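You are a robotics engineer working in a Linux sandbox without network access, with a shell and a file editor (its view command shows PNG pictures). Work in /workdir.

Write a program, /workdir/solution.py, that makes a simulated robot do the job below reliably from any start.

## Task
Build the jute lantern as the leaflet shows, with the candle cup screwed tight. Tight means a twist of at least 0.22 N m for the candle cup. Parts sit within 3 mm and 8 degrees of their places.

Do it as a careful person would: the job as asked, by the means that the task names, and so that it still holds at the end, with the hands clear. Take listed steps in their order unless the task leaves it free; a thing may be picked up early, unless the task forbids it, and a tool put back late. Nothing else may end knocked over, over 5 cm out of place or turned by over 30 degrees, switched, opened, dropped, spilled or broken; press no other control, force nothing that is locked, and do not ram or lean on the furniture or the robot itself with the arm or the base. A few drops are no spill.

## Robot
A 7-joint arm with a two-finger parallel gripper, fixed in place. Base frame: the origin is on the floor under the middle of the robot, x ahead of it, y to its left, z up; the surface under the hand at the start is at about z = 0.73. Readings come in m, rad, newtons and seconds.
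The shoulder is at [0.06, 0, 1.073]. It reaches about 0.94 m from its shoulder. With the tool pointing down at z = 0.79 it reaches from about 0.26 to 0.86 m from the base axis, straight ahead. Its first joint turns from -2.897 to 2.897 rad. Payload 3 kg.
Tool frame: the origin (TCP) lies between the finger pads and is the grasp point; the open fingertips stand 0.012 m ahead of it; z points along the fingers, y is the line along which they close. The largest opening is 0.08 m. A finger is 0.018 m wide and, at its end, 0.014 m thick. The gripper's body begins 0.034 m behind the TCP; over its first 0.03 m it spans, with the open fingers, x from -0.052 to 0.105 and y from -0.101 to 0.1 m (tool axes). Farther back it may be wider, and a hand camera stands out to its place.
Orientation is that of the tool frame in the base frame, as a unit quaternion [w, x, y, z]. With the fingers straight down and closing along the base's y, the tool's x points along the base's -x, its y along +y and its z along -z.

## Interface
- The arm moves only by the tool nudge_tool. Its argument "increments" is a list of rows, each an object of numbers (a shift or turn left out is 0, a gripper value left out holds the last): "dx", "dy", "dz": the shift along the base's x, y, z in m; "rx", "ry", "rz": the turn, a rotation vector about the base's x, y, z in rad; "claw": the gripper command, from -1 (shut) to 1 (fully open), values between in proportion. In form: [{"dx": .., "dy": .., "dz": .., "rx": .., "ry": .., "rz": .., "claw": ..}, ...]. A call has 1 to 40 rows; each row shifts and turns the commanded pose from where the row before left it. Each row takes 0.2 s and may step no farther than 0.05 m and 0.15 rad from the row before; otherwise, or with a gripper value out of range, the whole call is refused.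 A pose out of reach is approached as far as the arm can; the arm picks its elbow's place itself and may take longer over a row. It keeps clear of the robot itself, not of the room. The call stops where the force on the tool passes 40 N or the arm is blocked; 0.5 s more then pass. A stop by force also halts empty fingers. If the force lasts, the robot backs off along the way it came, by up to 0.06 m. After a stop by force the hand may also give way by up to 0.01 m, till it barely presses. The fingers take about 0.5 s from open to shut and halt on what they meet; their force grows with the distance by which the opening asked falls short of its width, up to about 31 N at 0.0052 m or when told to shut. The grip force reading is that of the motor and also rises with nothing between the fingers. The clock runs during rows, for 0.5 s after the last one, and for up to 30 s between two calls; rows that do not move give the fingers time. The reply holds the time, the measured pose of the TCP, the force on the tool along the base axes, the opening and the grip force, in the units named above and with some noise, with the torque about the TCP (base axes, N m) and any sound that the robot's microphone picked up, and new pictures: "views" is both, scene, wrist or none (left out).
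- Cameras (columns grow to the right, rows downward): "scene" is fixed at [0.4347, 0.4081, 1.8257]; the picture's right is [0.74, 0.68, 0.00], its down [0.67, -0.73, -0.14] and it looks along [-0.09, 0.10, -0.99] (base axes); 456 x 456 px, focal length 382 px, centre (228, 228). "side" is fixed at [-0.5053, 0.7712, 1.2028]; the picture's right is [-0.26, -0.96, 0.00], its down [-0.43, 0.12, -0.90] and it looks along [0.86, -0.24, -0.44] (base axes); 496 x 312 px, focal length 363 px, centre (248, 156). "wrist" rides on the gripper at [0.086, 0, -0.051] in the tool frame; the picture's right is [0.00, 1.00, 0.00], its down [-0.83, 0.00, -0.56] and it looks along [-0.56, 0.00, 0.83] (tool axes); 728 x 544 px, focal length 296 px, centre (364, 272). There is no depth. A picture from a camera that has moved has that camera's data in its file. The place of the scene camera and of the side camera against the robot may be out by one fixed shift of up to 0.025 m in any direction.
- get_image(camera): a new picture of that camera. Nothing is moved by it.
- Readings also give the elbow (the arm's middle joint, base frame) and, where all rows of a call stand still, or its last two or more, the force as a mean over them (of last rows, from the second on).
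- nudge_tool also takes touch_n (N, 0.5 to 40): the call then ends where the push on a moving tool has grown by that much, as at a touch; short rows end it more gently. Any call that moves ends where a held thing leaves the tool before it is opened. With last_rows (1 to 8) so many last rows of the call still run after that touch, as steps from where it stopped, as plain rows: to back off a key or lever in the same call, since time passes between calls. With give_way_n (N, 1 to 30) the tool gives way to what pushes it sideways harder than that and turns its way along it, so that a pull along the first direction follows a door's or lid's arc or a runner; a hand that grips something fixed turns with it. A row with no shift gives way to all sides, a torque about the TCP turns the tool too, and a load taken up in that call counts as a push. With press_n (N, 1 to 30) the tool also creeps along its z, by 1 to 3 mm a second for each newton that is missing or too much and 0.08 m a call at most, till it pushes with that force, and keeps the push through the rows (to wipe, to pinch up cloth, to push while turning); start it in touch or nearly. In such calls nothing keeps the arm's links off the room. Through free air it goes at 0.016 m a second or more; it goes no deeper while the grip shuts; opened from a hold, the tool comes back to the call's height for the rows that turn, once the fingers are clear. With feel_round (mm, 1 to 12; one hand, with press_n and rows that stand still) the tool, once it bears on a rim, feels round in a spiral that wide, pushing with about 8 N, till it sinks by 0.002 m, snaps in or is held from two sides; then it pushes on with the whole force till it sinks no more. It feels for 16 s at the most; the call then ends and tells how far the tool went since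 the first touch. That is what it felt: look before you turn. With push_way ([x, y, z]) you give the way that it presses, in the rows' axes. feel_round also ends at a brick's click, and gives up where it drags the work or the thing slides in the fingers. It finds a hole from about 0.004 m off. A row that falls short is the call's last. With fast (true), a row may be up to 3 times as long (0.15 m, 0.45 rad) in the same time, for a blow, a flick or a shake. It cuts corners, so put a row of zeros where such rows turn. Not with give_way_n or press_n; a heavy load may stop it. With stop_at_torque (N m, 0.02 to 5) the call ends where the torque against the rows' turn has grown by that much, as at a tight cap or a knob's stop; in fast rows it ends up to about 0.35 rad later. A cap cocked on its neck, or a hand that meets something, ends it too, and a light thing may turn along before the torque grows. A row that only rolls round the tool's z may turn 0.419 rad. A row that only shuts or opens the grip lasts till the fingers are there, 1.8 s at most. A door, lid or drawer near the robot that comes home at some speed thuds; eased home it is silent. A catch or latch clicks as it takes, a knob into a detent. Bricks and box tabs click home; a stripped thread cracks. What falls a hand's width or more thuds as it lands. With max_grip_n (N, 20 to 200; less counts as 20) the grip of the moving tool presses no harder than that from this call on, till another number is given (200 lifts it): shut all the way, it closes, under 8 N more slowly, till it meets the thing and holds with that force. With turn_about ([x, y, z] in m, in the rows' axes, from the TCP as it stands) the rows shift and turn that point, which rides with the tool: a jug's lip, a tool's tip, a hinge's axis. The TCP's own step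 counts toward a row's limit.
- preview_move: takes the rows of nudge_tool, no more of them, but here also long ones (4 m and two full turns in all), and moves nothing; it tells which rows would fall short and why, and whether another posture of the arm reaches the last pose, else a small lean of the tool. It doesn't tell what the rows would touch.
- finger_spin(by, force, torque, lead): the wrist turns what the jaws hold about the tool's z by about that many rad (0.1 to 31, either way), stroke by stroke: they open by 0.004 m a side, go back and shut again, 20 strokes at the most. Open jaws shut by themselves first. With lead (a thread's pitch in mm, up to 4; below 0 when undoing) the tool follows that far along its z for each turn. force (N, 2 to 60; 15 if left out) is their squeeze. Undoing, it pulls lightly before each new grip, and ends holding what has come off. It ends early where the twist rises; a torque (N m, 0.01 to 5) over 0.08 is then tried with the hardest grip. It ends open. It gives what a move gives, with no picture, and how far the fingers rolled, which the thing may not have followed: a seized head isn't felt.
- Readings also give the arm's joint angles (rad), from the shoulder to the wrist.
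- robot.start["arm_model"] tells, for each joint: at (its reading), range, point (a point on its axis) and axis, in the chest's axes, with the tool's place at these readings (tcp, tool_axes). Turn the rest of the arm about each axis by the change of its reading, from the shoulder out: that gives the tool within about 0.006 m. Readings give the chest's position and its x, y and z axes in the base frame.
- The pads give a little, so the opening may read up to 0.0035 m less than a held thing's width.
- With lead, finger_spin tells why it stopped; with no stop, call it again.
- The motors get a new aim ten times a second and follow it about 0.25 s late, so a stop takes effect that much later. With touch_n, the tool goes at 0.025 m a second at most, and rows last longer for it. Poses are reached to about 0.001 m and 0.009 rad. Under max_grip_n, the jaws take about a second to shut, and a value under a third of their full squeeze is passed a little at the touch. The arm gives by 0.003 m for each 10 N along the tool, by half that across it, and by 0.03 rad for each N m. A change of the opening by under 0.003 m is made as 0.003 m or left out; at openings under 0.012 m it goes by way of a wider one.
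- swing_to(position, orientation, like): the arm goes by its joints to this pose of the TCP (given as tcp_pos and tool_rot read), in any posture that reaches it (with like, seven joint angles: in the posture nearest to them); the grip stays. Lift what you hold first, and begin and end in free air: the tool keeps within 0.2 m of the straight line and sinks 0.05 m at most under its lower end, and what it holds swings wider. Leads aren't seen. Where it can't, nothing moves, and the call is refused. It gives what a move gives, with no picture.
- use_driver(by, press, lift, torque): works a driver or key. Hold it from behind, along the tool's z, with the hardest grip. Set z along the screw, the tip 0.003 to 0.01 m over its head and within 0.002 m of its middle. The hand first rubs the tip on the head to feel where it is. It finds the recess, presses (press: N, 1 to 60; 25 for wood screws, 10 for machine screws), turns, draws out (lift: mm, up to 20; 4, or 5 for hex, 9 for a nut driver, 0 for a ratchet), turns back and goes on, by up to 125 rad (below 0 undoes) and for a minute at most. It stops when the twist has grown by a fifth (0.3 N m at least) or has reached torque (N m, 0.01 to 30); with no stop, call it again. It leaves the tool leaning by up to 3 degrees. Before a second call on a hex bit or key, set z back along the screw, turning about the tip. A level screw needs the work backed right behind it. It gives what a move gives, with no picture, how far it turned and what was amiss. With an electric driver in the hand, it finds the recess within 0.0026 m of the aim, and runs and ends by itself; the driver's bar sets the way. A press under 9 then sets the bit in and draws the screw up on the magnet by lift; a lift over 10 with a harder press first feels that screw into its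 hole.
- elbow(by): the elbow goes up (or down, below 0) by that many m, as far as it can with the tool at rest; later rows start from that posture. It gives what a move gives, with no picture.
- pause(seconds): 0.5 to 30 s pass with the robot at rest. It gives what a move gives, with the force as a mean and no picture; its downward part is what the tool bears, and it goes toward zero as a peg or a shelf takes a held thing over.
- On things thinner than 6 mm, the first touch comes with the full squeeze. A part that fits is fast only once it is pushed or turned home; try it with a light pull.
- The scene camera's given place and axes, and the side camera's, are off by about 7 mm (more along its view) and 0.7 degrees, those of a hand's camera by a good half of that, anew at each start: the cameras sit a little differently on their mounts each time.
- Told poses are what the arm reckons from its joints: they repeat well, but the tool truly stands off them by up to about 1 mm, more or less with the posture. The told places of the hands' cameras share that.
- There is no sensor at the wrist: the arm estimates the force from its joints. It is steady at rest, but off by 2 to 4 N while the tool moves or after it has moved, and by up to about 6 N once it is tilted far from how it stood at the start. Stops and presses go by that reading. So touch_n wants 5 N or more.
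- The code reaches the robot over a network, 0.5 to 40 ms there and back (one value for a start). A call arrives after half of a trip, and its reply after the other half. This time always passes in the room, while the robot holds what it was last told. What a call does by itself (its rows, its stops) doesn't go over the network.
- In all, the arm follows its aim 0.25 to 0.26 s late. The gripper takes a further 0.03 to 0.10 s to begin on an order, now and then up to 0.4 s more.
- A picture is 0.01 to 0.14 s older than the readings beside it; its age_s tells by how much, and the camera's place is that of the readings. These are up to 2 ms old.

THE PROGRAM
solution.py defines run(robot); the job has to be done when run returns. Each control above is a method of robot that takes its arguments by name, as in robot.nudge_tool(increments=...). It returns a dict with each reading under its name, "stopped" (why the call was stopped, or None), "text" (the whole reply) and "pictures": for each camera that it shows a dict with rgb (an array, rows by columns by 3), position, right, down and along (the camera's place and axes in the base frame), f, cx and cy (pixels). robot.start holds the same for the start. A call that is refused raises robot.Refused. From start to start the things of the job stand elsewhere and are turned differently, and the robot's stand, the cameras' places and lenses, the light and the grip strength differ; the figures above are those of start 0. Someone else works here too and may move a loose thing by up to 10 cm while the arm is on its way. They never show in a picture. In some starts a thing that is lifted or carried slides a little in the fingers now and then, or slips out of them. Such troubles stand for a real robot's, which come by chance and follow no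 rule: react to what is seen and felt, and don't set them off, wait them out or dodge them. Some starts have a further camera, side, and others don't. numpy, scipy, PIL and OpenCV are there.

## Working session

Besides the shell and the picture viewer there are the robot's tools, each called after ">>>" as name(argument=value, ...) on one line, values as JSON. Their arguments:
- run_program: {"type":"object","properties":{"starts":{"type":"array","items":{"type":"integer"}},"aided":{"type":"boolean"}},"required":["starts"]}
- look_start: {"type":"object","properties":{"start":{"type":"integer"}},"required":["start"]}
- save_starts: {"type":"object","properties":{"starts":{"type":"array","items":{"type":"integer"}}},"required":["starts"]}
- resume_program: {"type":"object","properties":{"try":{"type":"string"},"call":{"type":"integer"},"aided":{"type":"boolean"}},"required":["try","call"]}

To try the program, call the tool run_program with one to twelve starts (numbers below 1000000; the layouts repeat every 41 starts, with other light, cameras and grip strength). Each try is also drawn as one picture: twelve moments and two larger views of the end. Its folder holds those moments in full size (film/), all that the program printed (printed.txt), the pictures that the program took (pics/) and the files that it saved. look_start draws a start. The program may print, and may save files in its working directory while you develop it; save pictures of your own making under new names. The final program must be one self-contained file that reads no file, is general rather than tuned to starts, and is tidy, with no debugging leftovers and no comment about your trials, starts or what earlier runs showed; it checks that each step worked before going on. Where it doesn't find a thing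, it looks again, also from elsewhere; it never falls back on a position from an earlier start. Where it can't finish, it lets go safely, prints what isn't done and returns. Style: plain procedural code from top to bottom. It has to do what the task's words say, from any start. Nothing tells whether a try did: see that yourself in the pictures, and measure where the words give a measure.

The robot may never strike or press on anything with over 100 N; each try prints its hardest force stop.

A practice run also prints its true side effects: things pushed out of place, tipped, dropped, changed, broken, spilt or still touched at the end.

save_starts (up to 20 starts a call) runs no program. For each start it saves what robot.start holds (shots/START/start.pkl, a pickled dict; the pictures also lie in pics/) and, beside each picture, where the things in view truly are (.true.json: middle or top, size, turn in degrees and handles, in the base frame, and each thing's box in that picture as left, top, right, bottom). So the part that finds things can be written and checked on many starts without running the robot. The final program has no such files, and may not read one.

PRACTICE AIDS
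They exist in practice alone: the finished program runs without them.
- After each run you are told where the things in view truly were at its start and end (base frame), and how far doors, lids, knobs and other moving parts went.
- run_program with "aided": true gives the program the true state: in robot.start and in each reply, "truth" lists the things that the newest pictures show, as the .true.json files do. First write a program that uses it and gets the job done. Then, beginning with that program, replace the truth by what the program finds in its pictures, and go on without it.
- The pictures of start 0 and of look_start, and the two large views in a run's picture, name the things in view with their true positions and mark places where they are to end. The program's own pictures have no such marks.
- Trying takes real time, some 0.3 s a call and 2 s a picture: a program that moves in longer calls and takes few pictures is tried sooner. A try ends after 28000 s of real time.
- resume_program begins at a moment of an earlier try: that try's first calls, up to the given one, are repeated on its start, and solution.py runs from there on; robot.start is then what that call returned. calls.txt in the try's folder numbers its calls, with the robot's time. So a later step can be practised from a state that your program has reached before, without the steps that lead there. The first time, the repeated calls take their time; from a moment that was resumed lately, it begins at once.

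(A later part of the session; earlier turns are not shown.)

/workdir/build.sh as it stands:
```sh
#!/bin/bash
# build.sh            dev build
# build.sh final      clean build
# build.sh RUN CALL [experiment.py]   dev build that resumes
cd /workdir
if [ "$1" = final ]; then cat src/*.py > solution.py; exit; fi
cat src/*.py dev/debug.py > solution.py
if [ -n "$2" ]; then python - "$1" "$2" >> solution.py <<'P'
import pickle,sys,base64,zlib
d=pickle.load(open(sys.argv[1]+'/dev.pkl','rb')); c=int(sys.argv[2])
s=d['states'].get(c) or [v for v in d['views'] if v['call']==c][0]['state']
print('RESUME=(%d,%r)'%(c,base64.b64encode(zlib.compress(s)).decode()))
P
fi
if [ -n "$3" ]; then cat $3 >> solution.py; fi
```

```bash
cd /workdir && cat src/50_survey.py
```

```text
def look_down(w, point, turn_by, height=0.37):
    """A picture from high over the point, with the hand turned by about this much against the arm."""
    poses = []
    for yaw in side_of(point) + turn_by + np.array([0.0, 0.5, -0.5, 1.0]):
        axes = hand(yaw, -0.35)
        poses.append(frame(point * [1, 1, 0] + UP * (TABLE + height) - 0.03 * heading(yaw) - axes @ w.mount[:3, 3], axes))
    pose = next((pose for pose in poses if strain(pose) < 1), poses[0])
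    travel(w, lifted_clear(w, pose, 0.08), 0.08)
    return snap(w)


def below(view):
    return view.camera[:3, 3] * [1, 1, 0] + UP * BOARD


def rate_foot(views, pose):
    """Scores a find of the foot by the edges and hue that most pictures show; one of them should show its orange rod."""
    scores, rods = [], []
    for view in views:
        seen, edges = fit([view], FOOT.form, pose, [0.004, 0.004, 0.005, 0, 0, 0], (6, 4, 3, 2, 2))
        hue = hue_of(view, apply(seen, FOOT.paint))
        rod = hue_of(view, apply(seen, np.linspace(UP * 0.04, UP * 0.13, 20))) - hue
        scores.append(edges * (np.linalg.norm(hue - [0.17, 0.25]) < 0.25))
        rods.append(np.linalg.norm(rod - [0.14, 0.18]) < 0.13)
    return thing(FOOT, pose, np.median(scores) * (1.0 if any(rods) else 0.5))


def find_foot(w):
    """Looks for the round foot, first about the middle of the scene camera's view; gives the pictures that show it."""
    scene = w.robot.start["pictures"]["scene"]
    eye, along = np.array(scene["position"]), np.array(scene["along"])
    middle = eye + along * (TABLE - eye[2]) / along[2]
    for shift, turned in ((0, 0.0), (0, 1.6), (0.25, 0.8), (-0.25, 0.8)):
        views = [look_down(w, middle + (shift + aside) * heading(side_of(middle) + np.pi / 2), turned + turn_by, 0.4)
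                 for aside, turn_by in ((0.18, 0.0), (0, 0.0), (-0.18, 0.6))]
        item = max((rate_foot(views, pose) for view in views
                    for pose in scan(view, FOOT, below(view) + UP * (TABLE - BOARD), 0.3, 8)), key=lambda item: trust(w, item))
        if trust(w, item) > 0.2:
            w.foot, w.hue = item.pose, np.median([hue_of(view, apply(item.pose, FOOT.paint)) for view in views], 0)
            return views
    raise Trouble("the lantern's foot is nowhere to be seen")


def find_lantern_again(w):
    """Finds the half-built lantern from above, in case it has been moved."""
    kind, seat = (FLOOR, w.built[len(RINGS)].pose) if len(w.built) > len(RINGS) else (FOOT, np.eye(4))
    known = w.foot @ seat
    for turn_by in (0.8, 2.4):
        view = without(look_down(w, w.foot[:3, 3], turn_by), built(w)[len(RINGS) + 1:])
        pose, edges = max((fit([view], kind.form, guess, [0.003, 0.003, 0.001, 0, 0, 0.05], (2, 1.5, 1))
                           for guess in [known] + scan(view, kind, known[:3, 3], 0.12, 10)), key=lambda entry: entry[1])
        if edges > 0.28:
            twist = wrap(yaw_of(pose[:3, :3]) - yaw_of(known[:3, :3]), kind.period) if kind.period else 0.0
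            w.foot = upright(pose[:3, 3] * [1, 1, 0] + UP * TABLE, yaw_of(w.foot[:3, :3]) + twist)
            return


def get_bearings(w, kind):
    """Finds the foot, the camera's exact seat and the leaflet."""
    views = find_foot(w)
    centre, side = w.foot[:3, 3], side_of(w.foot[:3, 3])
    for turn_by, back, rise in ((-1, 0.05, 0.06), (0, 0, 0.04), (1, 0.05, 0.06), (1.9, 0, 0.04), (2.8, 0.05, 0.06)):
        pose = frame(centre + UP * (STUD + rise) + back * heading(side + turn_by), hand(side + turn_by))
        travel(w, lifted_clear(w, pose, 0.08), 0.08)
        views.append(snap(w))
    points = calibrate(w, views, centre + UP * 0.02)
    w.foot, edges = fit(views[3:], kind.form, w.foot, [0.01, 0.01, 0.0005, 0, 0, 0], (12, 8, 5, 3, 2, 1.5, 1))
    if edges < 0.18:
        w.mistaken.append(thing(kind, w.foot))
        raise Trouble("the foot is not where it seemed to be")
    w.foot, _ = fit(views[3:], kind.form, w.foot, [0.003, 0.003, 0.0005, 0, 0, 0], (5, 3, 2, 1.5, 1, 1), [0.002] * 3 + [0.004] * 3)
    w.mount = np.linalg.inv(views[3].tool) @ views[3].camera
    find_leaflet(w, points)
    w.found = True


def find_leaflet(w, points):
    """Fits the leaflet's slope to the points that stand high behind the foot; it also tells how the table runs."""
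    w.depth = heading(side_of(w.foot[:3, 3]))
    points = points[(points[:, 2] > TABLE + 0.04) & (points[:, 2] < TABLE + 0.3) & ((points - w.foot[:3, 3]) @ w.depth > 0.1)]
    best, dice = points[:0], np.random.default_rng(0)
    for _ in range(400 * (len(points) > 30)):
        a, b, c = dice.choice(points, 3)
        normal = unit(np.cross(b - a, c - a))
        flat = points[np.abs((points - a) @ normal) < 0.004]
        if 0.25 < abs(normal[2]) < 0.8 and len(flat) > len(best):
            best = flat
    if len(best) > 25:
        normal = np.linalg.svd(best - best.mean(0), full_matrices=False)[2][2]
        w.depth = unit(-normal * [1, 1, 0] * np.sign(normal[2]))
        along = np.cross(UP, w.depth)
        rise = np.cross(along, normal) / np.cross(along, normal)[2]
        low, high = np.percentile((best - best.mean(0)) @ along, [1, 99])
        w.leaflet = np.array([best.mean(0) + along * u + rise * (z - best[:, 2].mean())
                              for u in np.arange(low - 0.07, high + 0.07, 0.012) for z in np.arange(TABLE, 1.0, 0.01)])


SURE = 0.33


def judge(w, views, kind, pose):
    """Fits a part to all the pictures that show it, and scores the find."""
    rim = apply(pose, kind.form.edges[::4, 0])
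    views = [view for view in views if np.hypot(*(below(view) - pose[:3, 3])[:2]) < 0.3
             and in_sight(view, project(view, rim)).mean() > 0.8]
    if not views:
        return thing(kind, pose, 0.0)
    score, pose = rate(w, views, kind, pose)
    return thing(kind, pose, score * 0.7 ** (len(views) < 2) * (pose[2, 3] > TABLE - 0.004))


def trust(w, item):
    """A find's score, lowered for each time that a closer look has not borne it out."""
    return item.score * 0.4 ** sum(other.kind is item.kind and overlap(item, other) for other in w.mistaken)


def overlap(first, second):
    """Whether two things would have to stand in each other's place."""
    spots = [apply(item.pose, item.kind.paint[::3] if item.kind is PANEL else [[0, 0, 0]]) for item in (first, second)]
    room = sum(0.008 if item.kind is PANEL else item.kind.radius for item in (first, second))
    return np.linalg.norm(spots[0][:, None, :2] - spots[1][:, :2], axis=2).min() < room - 0.004


def askew(view, kind, pose, rises, lean=0.2):
    """Poses that look much like this one in the picture: leaning to all sides, and higher or lower."""
    top = apply(pose, UP * kind.face)
    sight = view.camera[:3, 3] - top
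    ways = [np.zeros(3)] + [heading(k * np.pi / 3) for k in range(6)]
    return [frame(top + sight * rise / sight[2], pose[:3, :3] @ turn(lean * way)) @ frame(-UP * kind.face)
            for rise in rises for way in ways]


def is_built(w, kind, pose):
    """Whether a find is only a part that is on the lantern already."""
    top = apply(pose, UP * kind.face)
    return any(item.kind is kind and np.linalg.norm(apply(item.pose, UP * kind.face) - top) < 0.025 for item in built(w))


def rummage(w, views, kind, least, places=None):
    """A slow search for a part that may lean or rest on something, on the boards or near the given places.

    Gives a list that holds the likeliest find, if that has the least score.
    """
    leads = [(score, view, pose) for view in views for place in places or [below(view)]
             for score, pose in spot(w, view, kind, place, 0.05 if places else 0.25, 20) if not is_built(w, kind, pose)]
    found = [judge(w, views, kind, guess) for _, view, pose in sorted(leads, key=lambda lead: -lead[0])[:8]
             for guess in askew(view, kind, pose, (-0.008, 0, 0.008, 0.016))]
    found = [item for item in found if item.score > least and not is_built(w, kind, item.pose)]
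    return sorted(found, key=lambda item: -trust(w, item))[:1]


def but_for(views, items):
    """The views with those of the finds masked out that are sure."""
    return [without(view, [item for item in items if item.score > SURE]) for view in views]


def sort_out(w, views):
    """The loose parts that these pictures show. The plainest kinds come first and are masked for the others."""
    items = []
    for kind in (FLOOR, ROOF, CUP, RED, YELLOW, CANDLE, WHITE, BROWN, PANEL, DISC):
        if kind is PANEL and PARTS[len(w.built)] is PANEL:
            items += [thing(FALLEN, item.pose, trust(w, item)) for item in rummage(w, but_for(views, items), FALLEN, 0.45)]
        count = sum(other is kind for other in PARTS[len(w.built):])
        bare = [without(view, items) for view in views if count]
        poses = [pose for view in bare for score, pose in spot(w, view, kind, below(view), 0.25, 7 + 3 * count)
                 if score > 0.15]
        for item in sorted((judge(w, bare, kind, pose) for pose in poses), key=lambda item: -trust(w, item)):
            free = not any(overlap(item, other) for other in [thing(FOOT, w.foot)] + items)
            if count and free and item.score > 0.15 and item.pose[2, 3] < BOARD + 0.012:
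                items.append(thing(kind, item.pose, trust(w, item)))
                count -= 1
    return items


def survey(w, wanted):
    """Gives a loose part of this kind. Until it is sure of one, it looks over both boards, then farther round."""
    def sure():
        return [item for kind in kinds for item in w.loose if item.kind is kind and item.score > SURE]

    kinds, along, views = [wanted] + [FALLEN] * (wanted is PANEL), np.cross(UP, w.depth), []
    for stops in (((-0.38, 0, 0.8), (-0.25, 0, 2.4), (0.25, 0, 0.8), (0.38, 0, 2.4)),
                  ((0.3, 0.08, 2.9), (0.3, -0.1, 0), (0, -0.1, 1.6), (-0.3, -0.1, 0), (-0.3, 0.08, 2.9)),
                  ((-0.55, 0, 1.6), (0, 0.08, 2.9), (0.55, 0, 1.6))):
        if not sure():
            for aside, back, turn_by in stops:
                view = look_down(w, w.foot[:3, 3] + aside * along + back * w.depth, turn_by)
                views.append(without(view, built(w)))
            w.loose = sort_out(w, views)
    if sure():
        return sure()[0]
    w.loose = [item for item in w.loose if all(item.kind is not kind for kind in kinds)]
    found = [item for kind in kinds for item in rummage(w, but_for(views, w.loose), kind, 0.15)]
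    if not found:
        raise Trouble(f"no {wanted.name} is to be seen")
    return max(found, key=lambda item: trust(w, item))
```

```bash
cd /workdir && cat src/60_pick.py
```

```text
# ---------------------------------------------------------------- taking a part

ASLANT = (0.0, -0.7, 0.025)


def grasp(kind, yaw, pitch, along):
    """The tool's pose in a part's frame when it holds the part, this far along x from its middle."""
    axes = hand(yaw, pitch)
    return frame([along, 0, kind.grip - 0.008 + 0.009 * abs(np.sin(pitch))] - 0.008 * axes[:, 2], axes)


def grasps(kind):
    """The ways to hold a part, as yaw, pitch and place along it."""
    if kind is LAID:
        return [ASLANT]
    flat = kind is PANEL or kind is FALLEN
    yaws = np.arange(0, 6.28, np.pi if flat else np.pi / 4 if kind is FLOOR else np.pi / 12)
    return [(yaw, pitch, along) for along in ((0, 0.025, -0.025) if flat else (0,))
            for pitch in (0, -0.2, 0.2, -0.35, 0.35, -0.5, 0.5, -0.65) for yaw in yaws]


def crowding(tool, opening, points):
    """How badly the hand lacks room; above 1 it is out of the question."""
    lowest = min(apply(tool, corners(*box))[:, 2].min() for box in BODY)
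    room = min(clearance(tool, opening, points), lowest - BOARD)
    return 30 * max(0, 0.01 - room) + 130 * max(0, 0.003 - room)


def plan_grip(w, item):
    """The best way to hold a part, upright if there is room and reach: the tool's pose in its frame, and the opening."""
    kind, best = item.kind, (9, None, None)
    points = obstacles(w, item.pose[:3, 3], but=item)
    for yaw, pitch, along in grasps(kind):
        hold = grasp(kind, yaw, pitch, along)
        for spare in (0.008,) if kind is FLOOR else (0.016, 0.008):
            opening = min(0.08, kind.width + spare)
            cost = strain(item.pose @ hold) + 0.6 * abs(pitch) + 0.5 * max(pitch, 0) - 5 * spare
            cost += 0.15 * bool(pitch) + 0.4 * (kind is PANEL and along != 0)
            if cost < best[0]:
                cost += crowding(item.pose @ hold, opening, points)
                best = min(best, (cost, hold, opening), key=lambda entry: entry[0])
    if best[0] > 1.9:
        raise Trouble(f"the hand has no room to take the {kind.name}")
    return best[1:]


def facing(w, axes, point, distance, slant):
    """The tool's pose from which the camera sees the point at this distance, slant off the fingers' direction."""
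    return frame(point - axes @ (w.mount[:3, 3] + distance * np.array([-np.sin(slant), 0, np.cos(slant)])), axes)


def shows_winding(view, pose):
    """Whether a standing panel has its winding uppermost instead of its smooth rail."""
    strip = np.array([np.linspace([-0.022, y, PANEL.face], [0.022, y, PANEL.face], 110) for y in (-0.001, 0, 0.001)])
    light = np.log(sample(view.rgb, project(view, apply(pose, strip))).mean((0, 2)) + 8)
    return np.std(gaussian_filter1d(light, 1) - gaussian_filter1d(light, 6)) > 0.04


def levelled(kind, pose):
    return upright(apply(pose, UP * kind.face) - UP * kind.face, yaw_of(pose[:3, :3]))


def fit_lean(views, kind, pose, lean):
    """Fits a part as standing level, or, if that is clearly better, as leaning about this much more or less."""
    slack = [0.003, 0.003, 0.003, 0.05, 0.05, 0.05 * bool(kind.period)]
    guesses = [levelled(kind, pose)] + ([pose] if kind is PANEL else askew(views[0], kind, pose, [0], lean))
    fits = [fit(views, kind.form, guess, slack, (6, 4, 3, 2, 1.5, 1, 1)) for guess in guesses]
    return max(fits, key=lambda entry: entry[1] + 0.1 * (entry is fits[0]))


def examine(w, item):
    """Measures a part from close by, twice if it leans, and the pegs round it.

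    Ends just over the part; gives the grip and its opening.
    """
    kind, item.score = item.kind, 0.0
    hold, opening = plan_grip(w, item)
    pose = facing(w, (item.pose @ hold)[:3, :3], apply(item.pose, UP * kind.face), 0.09 + 1.3 * kind.radius, 0.25)
    travel(w, lifted_clear(w, pose, 0.08), 0.08)
    first = snap(w)
    found = spot(w, first, kind, item.pose[:3, 3], 0.02, 3) + [rate(w, [first], kind, item.pose, (6, 4, 2, 1.5, 1))]
    score, pose = max(found, key=lambda entry: entry[0])
    if score < 0.12:
        raise Trouble(f"the {kind.name} is not where it was seen")
    item.pose = max((pose @ way for way in turns([0, 0, 0], 2)), key=lambda pose: pose[:3, 0] @ item.pose[:3, 0])
    bare = without(first, w.loose)
    pegs = spot(w, bare, PEG, at_height(item.pose, BOARD)[:3, 3], kind.radius + 0.04, 8)
    w.fixed += [thing(PEG, pose) for score, pose in pegs if score > 0.3]
    views = [first]
    for lean in 0.2, 0.1:
        hold, opening = plan_grip(w, item)
        over = shifted(item.pose @ hold, UP * (kind.height - kind.grip + 0.035))
        travel(w, lifted_clear(w, over, opening), opening)
        views.append(snap(w))
        item.pose, item.score = fit_lean(views, kind, item.pose, lean)
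        if item.score < (0.45 if kind is FALLEN else 0.3) or is_built(w, kind, item.pose):
            raise Trouble(f"the {kind.name} does not look right from close by")
        if np.linalg.norm(lean_of(item.pose[:3, 2])) < 0.04:
            item.pose = levelled(kind, item.pose)
            break
    item.on_its_side = kind is PANEL and all(shows_winding(view, item.pose) for view in views)
    return shifted(hold, -UP * 0.012 * item.on_its_side), opening


def close_on(w, kind, opening):
    for squeeze in kind.squeezes:
        if -0.0015 < kind.width - grip(w, kind.width - squeeze) < kind.give and w.reply["finger_force"] > 3:
            return
        grip(w, opening)
    raise Trouble(f"the fingers did not close on the {kind.name}")


def straddle(w, item, hold, opening):
    """Lowers the open fingers round the part; if they touch something, again a little to either side."""
    kind, up = item.kind, item.pose[:3, 2]
    for aside in 0, 0.0015, -0.0015:
        goal = item.pose @ hold @ frame([0, aside, 0])
        go(w, shifted(goal, up * (kind.height - kind.grip + 0.02)), step=0.01)
        if feel(w, shifted(goal, up * 0.005), 0.003) and feel(w, goal) or w.tool[2, 3] < goal[2, 3] + 0.0025:
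            return
    w.fixed += [thing(PEG, frame(apply(w.tool, [0, side * (opening / 2 + 0.007), 0.012]) - UP * PEG.height))
                for side in (-1, 1)]
    raise Trouble(f"the fingers touched something beside the {kind.name}")


def take(w, item):
    """Grips a loose part and lifts it off its place."""
    kind = item.kind
    try:
        hold, opening = examine(w, item)
        straddle(w, item, hold, opening)
        before = np.linalg.inv(w.tool) @ item.pose
        close_on(w, kind, opening)
    except Trouble:
        if item.score < 0.5:
            w.mistaken.append(item)
        raise
    w.loose = [other for other in w.loose if other is not item]
    w.taken.append(item)
    before[1, 3] -= apply(before, UP * (kind.grip - 0.005))[1]
    home = item.pose if item.pose[2, 3] < BOARD + 0.02 else (homes(w, kind) or [item.pose])[-1]
    w.held = SimpleNamespace(kind=kind, pose=before, width=w.width, home=home)
    seen, w.held.edges = in_fingers(snap(w), kind, before)
    w.held.pose = sideways_from(seen, kind, before)
    w.held.bias = np.linalg.inv(seen) @ w.held.pose
    go(w, shifted(w.tool, UP * 0.025), step=0.005)


def in_fingers(view, kind, guess):
    """Fits the held part from this guess: its pose in the tool's frame, and the share of its edges found."""
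    if kind is PANEL:  # seen edge on, and standing out in front of the fingers
        view = SimpleNamespace(**{**vars(view), "free": np.ones_like(view.free)})
    slack = [0.001, 0.001, 0.001, 0.02, 0.02, 0.03 * bool(kind.period)]
    pose, edges = fit([view], kind.in_hand, view.tool @ guess, slack, (5, 3, 2, 1.5, 1, 1))
    return np.linalg.inv(view.tool) @ pose, edges


def sideways_from(seen, kind, known):
    """The known pose, with what one picture tells well taken from the seen one: the shift and turns sideways."""
    axes = turn(turn_of(seen[:3, :3] @ known[:3, :3].T) * [kind is PANEL, 0, 1]) @ known[:3, :3]
    top = apply(known, UP * kind.face) * [1, 0, 1] + apply(seen, UP * kind.face) * [0, 1, 0]
    return frame(top - axes[:, 2] * kind.face, axes)


def check_grip(w, view):
    """Measures how the part sits in the fingers, and searches for it there if it has slid."""
    held, kind = w.held, w.held.kind
    last = held.pose @ np.linalg.inv(held.bias)
    seen, edges = in_fingers(view, kind, last)
    if edges < 0.85 * held.edges:
        slides = np.concatenate([np.linspace(0, 0.0125 * way, 6) for way in (UP, -view.tool[2, :3])])
        for ahead, tilt in ((0, 0), (0.003, 0), (-0.003, 0), (0, 0.1), (0, -0.1)):
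            other, more = max((in_fingers(view, kind, frame(slide + [ahead, 0, 0], turn([0, tilt, 0])) @ last)
                               for slide in slides), key=lambda entry: entry[1])
            if more > edges + 0.08:
                seen, edges = other, more
    if edges < 0.5 * held.edges:
        raise Trouble(f"the {kind.name} sits badly in the fingers")
    seen = seen @ held.bias
    top = apply(held.pose, UP * kind.face)
    slide = np.cross(apply(seen, UP * kind.face) - top, unit(top - w.mount[:3, 3]))[1]
    tilt = turn_of(seen[:3, :3] @ held.pose[:3, :3].T)[1]
    held.pose = seen if abs(slide) > 0.0008 or abs(tilt) > 0.03 else sideways_from(seen, kind, held.pose)


def let_go(w):
    """Opens the fingers and draws the hand off upwards."""
    kind, w.held = w.held.kind, None
    grip(w, kind.width + 0.007)
    go(w, shifted(w.tool, UP * (kind.height - kind.grip + 0.03)), step=0.01)


def spiral(count, spacing):
    """Level shifts that cover a spot evenly, from its middle outwards."""
    return [heading(2.4 * k) * spacing * 0.56 * np.sqrt(k + 1) * (k > 0) for k in range(count)]


def insert(w, goal, mouth, depth, tries, at_least=None):
    """Lowers the tool to the goal; where the part catches, it rises a little and tries the next of these changes.

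    The narrow way begins mouth over the goal; the part is in when it is less than depth over the goal.
    If no try gets it that far, at_least is the depth that will do in a second round.
    """
    for depth, change in itertools.product([depth] + [at_least] * bool(at_least), tries):
        aim = frame(goal[:3, 3] + change[:3, 3], change[:3, :3] @ goal[:3, :3])
        move(w, at_height(aim, max(w.tool[2, 3], goal[2, 3] + mouth + 0.002)), 0.002)
        if feel(w, aim, 0.0012) or w.tool[2, 3] < goal[2, 3] + depth:
            return
        move(w, shifted(w.tool, UP * 0.002))
    raise Trouble(f"the {w.held.kind.name} does not go in")


def set_down(w, poses, *next_holds):
    """Leaves the held part at the pose that best suits the hand, now and for the next holds; gives that pose."""
    def cost(pose):
        points = obstacles(w, pose[:3, 3])
        return sum(strain(pose @ hold) + abs(stretch(pose @ hold) - 0.5) + crowding(pose @ hold, 0.08, points)
                   for hold in holds)

    holds = [np.linalg.inv(w.held.pose), *next_holds]
    pose = min(poses, key=cost)
    travel(w, shifted(pose @ holds[0], UP * 0.03))
    feel(w, shifted(pose @ holds[0], -UP * 0.003))
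    let_go(w)
    return pose


def homes(w, kind):
    """The places on the boards from which parts of this kind have been taken."""
    return [upright(item.pose[:3, 3] * [1, 1, 0] + UP * BOARD, yaw_of(item.pose[:3, :3]))
            for item in w.taken if item.kind is kind and item.pose[2, 3] < BOARD + 0.004]


def pick(w, kind):
    """Takes a part of this kind. A fallen panel is first laid where the floor stood, and gripped there at a slant."""
    item = survey(w, kind)
    take(w, item)
    if item.on_its_side or item.kind is FALLEN:
        spots = turns((homes(w, FLOOR) or [w.held.home])[0][:3, 3], 24)
        if item.on_its_side:
            set_down(w, [pose @ frame([0, -0.038, 0], turn([-0.45, 0, 0])) for pose in spots])
            raise Trouble("a panel stood on its side and had to be laid flat")
        take(w, thing(LAID, set_down(w, spots, grasp(LAID, *ASLANT))))
```

```bash
cd /workdir && cat src/70_place.py src/90_run.py
```

```text
# ---------------------------------------------------------------- putting a part on the lantern

def locate(w, views):
    """Measures where the lantern stands: by its floor once that is on, before by its rod and top ring."""
    parts = built(w)
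    views = [without(view, parts[len(RINGS) + 1:] + ([thing(w.held.kind, view.tool @ w.held.pose)] if w.held else []))
             for view in views]
    if len(parts) > len(RINGS):
        seat = w.built[len(RINGS)].pose
        pose, edges = max((fit(views, FLOOR.form, w.foot @ upright([0, 0, 0], yaw) @ seat,
                               [0.002, 0.002, 0.001, 0.003, 0.003, 0.02], (5, 3, 2, 1.5, 1, 1))
                           for yaw in (0, 0.08, -0.08, -0.16, -0.24)), key=lambda entry: entry[1])
        pose = pose @ np.linalg.inv(seat)
    else:
        stack = BASE + sum(item.kind.height for item in parts)
        rod = [(0.0069, stack + 0.002, SHOULDER - 0.001)] * 2 * (stack < SHOULDER - 0.01)
        form = shape(ring(0.0647, 0.022)[::4], ring(0.0021, STUD), ring(0.0061, SHOULDER), light=0.4,
                     barrels=rod + [(0.0029, TENON + 0.001, STUD - 0.002)] * 4)
        pose, edges = fit(views, form, w.foot, [0.002, 0.002, 0.001, 0.002, 0.002, 0], (5, 3, 2, 1.5, 1, 1))
    if edges < 0.2:
        raise Trouble("the lantern is not where it was")
    w.foot = pose


def measure_tenon(w):
    """Turns the foot's frame so that it is square with the tenon."""
    top, side, views = apply(w.foot, UP * TENON), side_of(w.foot[:3, 3]), []
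    for yaw in side + np.arange(8) * np.pi / 16 - 0.2:
        travel(w, frame(top + 0.04 * heading(yaw) + UP * 0.002, hand(yaw)), 0.08)
        views.append(snap(w))
    locate(w, views)
    w.foot = max((fit(views, SQUARE, w.foot @ upright([0, 0, 0], yaw), [0.0002, 0.0002, 0.0002, 0, 0, 0.1], (2, 1.5, 1, 1))
                  for yaw in np.arange(0, np.pi / 2, 0.13)), key=lambda entry: entry[1])[0]


def line_up(w, seats, gap, near):
    """Brings the held part over the handiest of its seats (poses in the foot's frame) and measures both.

    They are measured gap apart and end near apart. Gives the seat and the tool's pose for it. The floor hides the
    rod from the camera, so with it in the hand it is only checked that the lantern stands where it was measured.
    """
    def tool_for(seat):
        return w.foot @ seat @ np.linalg.inv(w.held.pose)

    seat = w.aim = min(seats, key=lambda seat: strain(tool_for(seat)))
    over = shifted(tool_for(seat), UP * gap)
    aside = 0.1 if w.held.kind is FLOOR else 0.06
    travel(w, within_reach(shifted(over, -aside * unit(over[:3, 0] * [1, 1, 0]))))
    first = snap(w)
    go(w, over, step=0.015)
    second = snap(w)
    check_grip(w, second)
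    if w.held.kind is not FLOOR:
        locate(w, [first, second])
    elif not shows(w, first, WHITE, built(w)[-1].pose):
        raise Trouble("the lantern is not where it was")
    for height in gap, near:
        go(w, shifted(tool_for(seat), UP * height), step=0.005)
    return seat, tool_for(seat)


def shows(w, view, kind, pose):
    """Whether the picture shows the part within 3 mm of this pose."""
    play = 0.0002 if any(kind is other for other in RINGS + [CUP]) else 0.001
    found, edges = fit([view], kind.form, pose, [play, play, 0.002, 0.01, 0.01, 0.03 * bool(kind.period)], (4, 3, 2, 1.5, 1))
    return (edges > 0.28 and likeness(w, view, kind, found) > (0.07 if kind is DISC or kind is CUP else 0.5)
            and np.linalg.norm(apply(found, UP * kind.face) - apply(pose, UP * kind.face)) < 0.003)


def shows_seated(w, view, kind, pose):
    """Whether the picture shows the part on its seat. A panel may lean in its slot, but not stand inside of it."""
    def edges_at(place):
        return max(fit([view], kind.form, place @ frame([0, 0, 0], turn([lean, 0, 0])),
                       [0.0005, 0.0005, 0.002, 0.01, 0.005, 0.01], (3, 2, 1.5, 1))[1] for lean in (0, 0.055, -0.055))

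    if kind is not PANEL:
        return shows(w, view, kind, pose)
    inwards = unit((w.foot - pose)[:3, 3] * [1, 1, 0])
    return edges_at(pose) > max(0.38, edges_at(shifted(pose, 0.011 * inwards + UP * 0.0025)) - 0.06)


def look_at(w, kind, pose, yaw, distance):
    """A picture of a part's place on the lantern, with the camera looking towards yaw."""
    top = apply(pose, UP * kind.face)
    travel(w, lifted_clear(w, facing(w, hand(yaw), top, distance, 0.6), 0.08, [thing(kind, pose)]), 0.08)
    return snap(w)


def is_seated(w, kind, seat):
    """Looks, from up to three sides, whether the part is on its seat."""
    pose, side = w.foot @ seat, side_of(w.foot[:3, 3])
    return any(shows_seated(w, look_at(w, kind, pose, yaw, 0.17), kind, pose)
               for yaw in (yaw_of(w.tool[:3, :3] @ FLIP), side, side + 1.6))


def stuck_on_lantern(w, kind, seat):
    """A list with the part in it, if it has stayed on the lantern beside or above its seat."""
    pose, side = w.foot @ seat, side_of(w.foot[:3, 3])
    views = [look_at(w, kind, pose, side + turn_by, 0.22) for turn_by in (2.0, 1.0, 0.0, -1.0)]
    places = [apply(pose, UP * rise) for rise in np.arange(0, max(0.02, TENON - seat[2, 3]), 0.016)]
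    return [item for item in rummage(w, views, kind, 0.42, places) if all(shows(w, view, kind, item.pose) for view in views)]


def confirm(w, kind, seat):
    if not is_seated(w, kind, seat):
        raise Trouble(f"the {kind.name} is not on its seat")
    w.built.append(thing(kind, seat))
    w.aim = None


def thread_ring(w, kind):
    """Takes a drum or disc as far down the rod as the hand can follow, and lets it slide home."""
    pick(w, kind)
    height = BASE + sum(item.kind.height for item in w.built)
    seat, goal = line_up(w, turns(UP * height, 16), STUD - height + 0.03, STUD - height + 0.004)
    lowest = max(goal[2, 3], apply(w.foot, UP * STUD)[2] - 0.03)
    mouth = goal[2, 3] + SHOULDER - height - lowest
    tries = [frame(shift) for shift in spiral(12, 0.0012)]
    insert(w, at_height(goal, lowest), mouth, mouth - 0.005, tries, at_least=mouth + 0.005)
    let_go(w)
    confirm(w, kind, seat)


def fit_floor(w, kind):
    measure_tenon(w)
    pick(w, kind)
    seat, goal = line_up(w, turns(UP * SHOULDER, 4), 0.06, STUD - SHOULDER + 0.004)
    tries = [upright(shift, yaw) for yaw in (0, 0.06, -0.06) for shift in spiral(12, 0.0006)]
    insert(w, shifted(goal, -UP * 0.002), TENON - SHOULDER + 0.002, 0.005, tries)
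    let_go(w)
    confirm(w, kind, seat)


def set_cup(w, kind):
    """Stands the cup on the start of the stud's thread."""
    pick(w, kind)
    seat, goal = line_up(w, turns(UP * (TENON + 0.0045), 16), 0.045, 0.013)
    insert(w, shifted(goal, -UP * 0.004), 0.011, 0.007, [frame(shift) for shift in spiral(12, 0.0012)])
    let_go(w)
    confirm(w, kind, seat)


def straddle_cup(w, turn_by):
    """Brings the open fingers round the cup, upright and centred on the stud."""
    centre = apply(w.foot, UP * (TENON + CUP.grip + 0.002))
    pose = frame(centre, hand(side_of(centre) + turn_by))
    if np.linalg.norm(w.tool[:3, 3] - centre) > 0.01:
        travel(w, shifted(pose, UP * 0.04), 0.06)
        locate(w, [snap(w)])
        pose[:2, 3] = apply(w.foot, UP * TENON)[:2]
    go(w, pose, step=0.012, opening=0.06)


def spin_cup(w):
    """Spins the cup down its thread until it meets the floor."""
    for _ in range(9):
        if w.spun < THREAD:
            straddle_cup(w, 0.8)
            reply = take_reply(w, w.robot.finger_spin(by=min(6.3, THREAD + 0.1 - w.spun), force=20, torque=0.2, lead=1.0))
            w.spun = THREAD if "twist" in (reply["stopped"] or "") else w.spun + abs(reply.get("fingers rolled", 0))


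def wring_cup(w, start):
    """Turns the cup on by one stroke, pressing lightly; tells whether the whole lantern has turned along with it.

    Pressed onto the table like this, the lantern only turns under about twice the twist that is asked for.
    """
    straddle_cup(w, 2.6)
    grip(w, 0.0)
    stopped = move(w, shifted(w.tool, -UP * 0.002), 0.001)
    for count in range(17):
        locate(w, [snap(w)])
        tight = wrap(start - yaw_of(w.foot[:3, :3])) > 0.24
        if tight or stopped or count == 16:
            break
        stopped = follow(w, [frame(w.tool[:3, 3], turn(-UP * angle) @ w.tool[:3, :3]) for angle in (0.05, 0.1, 0.15)])
    grip(w, 0.06)
    return tight


def tighten_cup(w, kind):
    spin_cup(w)
    locate(w, [snap(w)])
    start, seat = yaw_of(w.foot[:3, :3]), upright(UP * TENON)
    tight = any(wring_cup(w, start) for _ in range(5))
    go(w, shifted(w.tool, UP * 0.035), step=0.01)
    if not (tight and is_seated(w, kind, seat)):
        raise Trouble("the candle cup does not come tight")
    w.built[-1].pose, w.tight = seat, True


def set_candle(w, kind):
    pick(w, kind)
    seat, goal = line_up(w, turns(UP * (TENON + 0.0115), 16), 0.04, 0.019)
    insert(w, shifted(goal, -UP * 0.003), 0.016, 0.007, [frame(shift) for shift in spiral(15, 0.001)])
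    let_go(w)
    confirm(w, kind, seat)


ON_END = frame([0, 0.0035, 0.045], turn([0, 0, np.pi / 2]) @ turn([0, -np.pi / 2, 0]))


def free_slots(w):
    """The seats of the empty slots, the handiest for a hand that holds its panel at a slant first."""
    def cost(seat):
        tool = w.foot @ seat @ ON_END @ grasp(LAID, *ASLANT)
        return strain(shifted(tool, UP * 0.06)) + strain(tool) + 0.2 * abs(wrist_bend(tool) - 0.8)

    seats = [pose @ upright([SLOT, 0, 0], np.pi / 2) for pose in turns(UP * (SHOULDER + 0.0055), 4)]
    return sorted((seat for seat in seats if not is_built(w, PANEL, w.foot @ seat)), key=cost)


def slot_in_aslant(w, seat):
    """Stands a panel that is held by its edges in its slot, with the hand outside the lantern."""
    def tool_for(out, up):
        return w.foot @ seat @ frame([0, -out, up]) @ ON_END @ np.linalg.inv(w.held.pose)

    w.aim = seat
    travel(w, tool_for(0.025, 0.04))
    first = snap(w)
    go(w, tool_for(0.01, 0.022), step=0.005)
    second = snap(w)
    check_grip(w, second)
    locate(w, [first, second])
    go(w, tool_for(0.006, 0.019), step=0.005)
    tries = [frame((w.foot @ seat)[:3, 1] * 0.0005 * k) for k in sorted(range(-9, 10), key=abs)]
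    insert(w, tool_for(0, -0.001), 0.016, 0.008, tries)
    w.held = None
    grip(w, 0.08)
    go(w, w.tool @ frame([0, 0, -0.04]), step=0.008)


def set_panel(w, kind):
    """Slots in a panel. The slots that suit a fallen one are kept till last."""
    pick(w, kind)
    slots = free_slots(w)
    if w.held.kind is LAID:
        seat = slots[0]
        slot_in_aslant(w, seat)
    else:
        seat, goal = line_up(w, [slots[-1] @ way for way in turns([0, 0, 0], 2)], 0.1, 0.019)
        insert(w, shifted(goal, -UP * 0.001), 0.014, 0.008, [frame(shift) for shift in spiral(25, 0.0007)])
        let_go(w)
    confirm(w, kind, seat)


def check_panels(w):
    """Looks whether all the panels are still in their slots; one that is not counts as unbuilt again."""
    view = look_down(w, w.foot[:3, 3], 0.8, 0.45)
    for index, item in enumerate(w.built):
        if item.kind is PANEL and not (shows_seated(w, view, PANEL, w.foot @ item.pose) or is_seated(w, PANEL, item.pose)):
            w.aim = w.built.pop(index).pose
            raise Trouble("a panel has left its slot")


def set_roof(w, kind):
    check_panels(w)
    pick(w, kind)
    seat, goal = line_up(w, turns(UP * (SHOULDER + 0.0955 - 0.008), 4), 0.04, 0.015)
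    insert(w, shifted(goal, -UP * 0.003), 0.012, 0.007, [frame(shift) for shift in spiral(12, 0.002)])
    let_go(w)
    confirm(w, kind, seat)


# ---------------------------------------------------------------- the job

STEPS = ([("find", FOOT, get_bearings)] + [("thread", kind, thread_ring) for kind in RINGS]
         + [("fit", FLOOR, fit_floor), ("put on", CUP, set_cup), ("tighten", CUP, tighten_cup), ("put in", CANDLE, set_candle)]
         + [("slot in", PANEL, set_panel)] * 4 + [("put on", ROOF, set_roof)])


def free_hand(w):
    """Sets down what the hand holds, opens it and takes it up out of the way."""
    if w.held:
        feel(w, shifted(w.tool, UP * 0.04))
        set_down(w, [w.held.home])
    grip(w, min(0.08, w.width + 0.01))
    feel(w, within_reach(at_height(w.tool, max(w.tool[2, 3] + 0.01, 1.03))), 0.005)
    mend_posture(w)


def recover(w, kind):
    """Gets ready for another attempt: looks whether the part has come to rest on the lantern, and forgets the rest."""
    if w.held:
        w.aim = None
    free_hand(w)
    w.loose = []
    if w.found:
        find_lantern_again(w)
    if w.aim is not None:
        if is_seated(w, kind, w.aim):
            w.built.append(thing(kind, w.aim))
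        else:
            w.loose = stuck_on_lantern(w, kind, w.aim)
        w.aim = w.aim if w.loose else None


def steps_left(w):
    return STEPS[w.found + len(w.built) + w.tight:]


def build(w):
    """Does the steps in their order. After a setback it goes on from how things stand, up to eight times a step."""
    setbacks, troubled = [], False
    while steps_left(w) and setbacks.count(len(steps_left(w))) < 8:
        _, kind, step = steps_left(w)[0]
        try:
            (recover if troubled else step)(w, kind)
            troubled = False
        except (Trouble, w.robot.Refused) as trouble:
            print(f"Setback: {trouble}.")
            setbacks.append(len(steps_left(w)))
            troubled = True


def run(robot):
    w = SimpleNamespace(robot=robot, found=False, spun=0.0, tight=False, held=None, aim=None, foot=frame([0, 0, 0]),
                        built=[], loose=[], fixed=[], taken=[], mistaken=[], leaflet=np.zeros((0, 3)))
    picture = take_reply(w, robot.start)["pictures"]["wrist"]
    w.mount = w.told_mount = np.linalg.inv(w.tool) @ frame(picture["position"], camera_axes(picture))
    build(w)
    try:
        free_hand(w)
    except (Trouble, robot.Refused) as trouble:
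        print(f"The hand is not clear, because {trouble}.")
    undone = [f"{verb} the {kind.name}" for verb, kind, _ in steps_left(w)]
    print(f"Not done: {', '.join(undone)}." if undone else "The lantern is built.")
```

```bash
cd /workdir && rm -rf src_old7 && cp -r src src_old7 && ./build.sh final && python -c "import solution" && wc solution.py && awk 'length>125{print FILENAME": "FNR": "length}' solution.py; df -h /workdir | tail -1
```

```text
 1462  9296 69915 solution.py
solution.py: 684: 136
solution.py: 690: 130
solution.py: 730: 127
solution.py: 764: 131
solution.py: 773: 126
solution.py: 1403: 127
/dev/vda        252G  3.0G   79G   4% /
```

>>> run_program(starts=[90,93,95,128])

```text
start 90: the program ran to its end; ended at 991 s after 538 calls; force stops 0; side effects: none; picture: runs/065_start90/film.png
truly, at the start (base frame, m): wound drum middle [0.413, 0.423, 0.748], turned 157.0 degrees; walnut disc middle [0.503, 0.506, 0.743], turned 46.0 degrees; wound drum middle [0.613, 0.481, 0.749], turned 77.0 degrees; walnut disc middle [0.495, 0.592, 0.743], turned -32.0 degrees; wound drum middle [0.417, 0.608, 0.745], turned 141.0 degrees; walnut disc middle [0.574, 0.583, 0.743], turned -101.0 degrees; wound drum middle [0.561, 0.354, 0.747], turned 85.0 degrees; slotted lantern floor middle [0.465, -0.062, 0.748], turned -76.0 degrees; battery candle middle [0.58, -0.137, 0.764], turned 84.0 degrees; wound shade panel middle [0.66, -0.044, 0.783], turned -89.0 degrees; wound shade panel middle [0.71, -0.043, 0.783], turned -89.0 degrees; wound shade panel middle [0.662, -0.184, 0.783], turned -89.0 degrees; wound shade panel middle [0.712, -0.183, 0.783], turned -89.0 degrees; lantern roof middle [0.555, -0.254, 0.756],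 turned -96.0 degrees; candle cup middle [0.615, -0.015, 0.75], turned 108.0 degrees; lantern foot middle [0.615, 0.17, 0.813], turned -90.0 degrees
truly, at the end (base frame, m): wound drum middle [0.615, 0.17, 0.765], turned 119.0 degrees; walnut disc middle [0.616, 0.17, 0.781], turned 9.0 degrees; wound drum middle [0.615, 0.17, 0.797], turned 39.0 degrees; walnut disc middle [0.615, 0.17, 0.813], turned -92.0 degrees; wound drum middle [0.615, 0.17, 0.828], turned 82.0 degrees; walnut disc middle [0.614, 0.171, 0.843], turned -139.0 degrees; wound drum middle [0.614, 0.171, 0.857], turned 48.0 degrees; slotted lantern floor middle [0.615, 0.17, 0.876], turned -106.0 degrees; battery candle middle [0.616, 0.171, 0.924], turned 135.0 degrees; wound shade panel middle [0.656, 0.159, 0.917], turned -106.0 degrees; wound shade panel middle [0.573, 0.183, 0.917], turned -106.0 degrees; wound shade panel middle [0.627, 0.212, 0.917], turned 164.0 degrees; wound shade panel middle [0.603, 0.129, 0.917], turned 164.0 degrees; lantern roof middle [0.615, 0.17, 0.97], turned -16.0 degrees; candle cup middle [0.615, 0.17, 0.898], turned -45.0 degrees; lantern foot middle [0.615, 0.17, 0.813], turned -105.0 degrees
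The lantern is built.

start 93: the program ran to its end; ended at 945 s after 531 calls; force stops 0; side effects: none; picture: runs/065_start93/film.png
truly, at the start (base frame, m): wound drum middle [0.425, 0.375, 0.749], turned 41.0 degrees; walnut disc middle [0.345, 0.625, 0.743], turned -17.0 degrees; wound drum middle [0.46, 0.635, 0.749], turned 126.0 degrees; walnut disc middle [0.33, 0.541, 0.743], turned 141.0 degrees; wound drum middle [0.61, 0.603, 0.745], turned 76.0 degrees; walnut disc middle [0.43, 0.54, 0.743], turned 130.0 degrees; wound drum middle [0.42, 0.477, 0.747], turned 67.0 degrees; slotted lantern floor middle [0.316, -0.033, 0.748], turned 97.0 degrees; battery candle middle [0.48, -0.102, 0.764], turned 61.0 degrees; wound shade panel middle [0.514, 0.007, 0.783], turned -87.0 degrees; wound shade panel middle [0.564, 0.01, 0.783], turned -87.0 degrees; wound shade panel middle [0.523, -0.132, 0.783], turned -87.0 degrees; wound shade panel middle [0.573, -0.129, 0.783], turned -87.0 degrees; lantern roof middle [0.333, -0.192, 0.756], turned 97.0 degrees; candle cup middle [0.456, 0.029, 0.75], turned -7.0 degrees; drum board middle [0.437, 0.514, 0.737], turned -88.0 degrees
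truly, at the end (base frame, m): wound drum middle [0.465, 0.219, 0.765], turned -2.0 degrees; walnut disc middle [0.465, 0.219, 0.843], turned -60.0 degrees; wound drum middle [0.466, 0.22, 0.797], turned 82.0 degrees; walnut disc middle [0.465, 0.22, 0.813], turned 100.0 degrees; wound drum middle [0.465, 0.219, 0.828], turned -86.0 degrees; walnut disc middle [0.466, 0.22, 0.781], turned 86.0 degrees; wound drum middle [0.465, 0.22, 0.857], turned 24.0 degrees; slotted lantern floor middle [0.465, 0.219, 0.876], turned 156.0 degrees; battery candle middle [0.465, 0.219, 0.924], turned 126.0 degrees; wound shade panel middle [0.504, 0.202, 0.917], turned -114.0 degrees; wound shade panel middle [0.448, 0.18, 0.917], turned -24.0 degrees; wound shade panel middle [0.482, 0.257, 0.917], turned -24.0 degrees; wound shade panel middle [0.426, 0.237, 0.917], turned -114.0 degrees; lantern roof middle [0.467, 0.219, 0.97], turned 156.0 degrees; candle cup middle [0.465, 0.219, 0.898], turned -178.0 degrees; lantern foot middle [0.465, 0.219, 0.813], turned -111.0 degrees
The lantern is built.

start 95: the program ran to its end; ended at 950 s after 523 calls; force stops 0; side effects: none; picture: runs/065_start95/film.png
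truly, at the start (base frame, m): wound drum middle [0.356, 0.609, 0.749], turned 96.0 degrees; walnut disc middle [0.047, 0.63, 0.743], turned -45.0 degrees; wound drum middle [0.104, 0.733, 0.749], turned -105.0 degrees; walnut disc middle [0.097, 0.616, 0.743], turned -48.0 degrees; wound drum middle [0.204, 0.836, 0.748], turned -81.0 degrees; walnut disc middle [0.172, 0.664, 0.743], turned -49.0 degrees; wound drum middle [0.172, 0.548, 0.747], turned 102.0 degrees; slotted lantern floor middle [0.457, 0.207, 0.748], turned -42.0 degrees; battery candle middle [0.74, 0.177, 0.764], turned -152.0 degrees; wound shade panel middle [0.588, 0.338, 0.783], turned -42.0 degrees; wound shade panel middle [0.621, 0.376, 0.783], turned -42.0 degrees; wound shade panel middle [0.692, 0.245, 0.783], turned -42.0 degrees; wound shade panel middle [0.726, 0.282, 0.783], turned -42.0 degrees; lantern roof middle [0.567, 0.103, 0.756], turned -88.0 degrees; candle cup middle [0.531, 0.262, 0.75], turned 56.0 degrees; drum board middle [0.188, 0.645, 0.737], turned -45.0 degrees
truly, at the end (base frame, m): wound drum middle [0.42, 0.451, 0.765], turned 81.0 degrees; walnut disc middle [0.421, 0.45, 0.843], turned -105.0 degrees; wound drum middle [0.42, 0.45, 0.797], turned -163.0 degrees; walnut disc middle [0.42, 0.45, 0.813], turned -108.0 degrees; wound drum middle [0.42, 0.45, 0.828], turned 132.0 degrees; walnut disc middle [0.42, 0.45, 0.781], turned -84.0 degrees; wound drum middle [0.421, 0.45, 0.857], turned 65.0 degrees; slotted lantern floor middle [0.421, 0.451, 0.876], turned -59.0 degrees; battery candle middle [0.421, 0.451, 0.924], turned -31.0 degrees; wound shade panel middle [0.457, 0.473, 0.917], turned -59.0 degrees; wound shade panel middle [0.443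, 0.414, 0.917], turned -149.0 degrees; wound shade panel middle [0.399, 0.488, 0.917], turned -149.0 degrees; wound shade panel middle [0.384, 0.428, 0.917], turned -59.0 degrees; lantern roof middle [0.42, 0.451, 0.97], turned -59.0 degrees; candle cup middle [0.42, 0.451, 0.898], turned -148.0 degrees; lantern foot middle [0.42, 0.451, 0.813], turned -59.0 degrees
The lantern is built.

start 128: the program ran to its end; ended at 1066 s after 576 calls; force stops 0; side effects: none; picture: runs/065_start128/film.png
truly, at the start (base frame, m): wound drum middle [0.274, 0.525, 0.749], turned 70.0 degrees; walnut disc middle [0.093, 0.529, 0.743], turned 94.0 degrees; wound drum middle [0.097, 0.692, 0.749], turned 74.0 degrees; walnut disc middle [0.158, 0.625, 0.743], turned 130.0 degrees; wound drum middle [0.243, 0.747, 0.746], turned 152.0 degrees; walnut disc middle [0.198, 0.484, 0.743], turned -125.0 degrees; wound drum middle [0.037, 0.57, 0.747], turned 113.0 degrees; slotted lantern floor middle [0.454, 0.16, 0.748], turned -47.0 degrees; battery candle middle [0.493, 0.249, 0.764], turned 36.0 degrees; wound shade panel middle [0.596, 0.279, 0.783], turned -47.0 degrees; wound shade panel middle [0.633, 0.313, 0.783], turned -47.0 degrees; wound shade panel middle [0.692, 0.177, 0.783], turned -47.0 degrees; wound shade panel middle [0.728, 0.211, 0.783], turned -47.0 degrees; lantern roof middle [0.563, 0.043, 0.756], turned -47.0 degrees; candle cup middle [0.609, 0.149, 0.75], turned -19.0 degrees; shade board middle [0.582, 0.17, 0.739], turned -47.0 degrees
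truly, at the end (base frame, m): wound drum middle [0.386, 0.413, 0.765], turned 29.0 degrees; walnut disc middle [0.386, 0.412, 0.843], turned 5.0 degrees; wound drum middle [0.385, 0.413, 0.797], turned 55.0 degrees; walnut disc middle [0.386, 0.413, 0.813], turned 92.0 degrees; wound drum middle [0.386, 0.413, 0.828], turned -2.0 degrees; walnut disc middle [0.386, 0.412, 0.781], turned -167.0 degrees; wound drum middle [0.386, 0.413, 0.857], turned 49.0 degrees; slotted lantern floor middle [0.386, 0.413, 0.876], turned -65.0 degrees; battery candle middle [0.386, 0.413, 0.924], turned -5.0 degrees; wound shade panel middle [0.368, 0.452, 0.917], turned -155.0 degrees; wound shade panel middle [0.404, 0.374, 0.917], turned -155.0 degrees; wound shade panel middle [0.347, 0.395, 0.917], turned -65.0 degrees; wound shade panel middle [0.425, 0.431, 0.917], turned -65.0 degrees; lantern roof middle [0.388, 0.413, 0.97], turned 25.0 degrees; candle cup middle [0.385, 0.413, 0.898], turned 152.0 degrees; lantern foot middle [0.385, 0.413, 0.813], turned -64.0 degrees
Setback: the fingers did not close on the candle.
The lantern is built.
```

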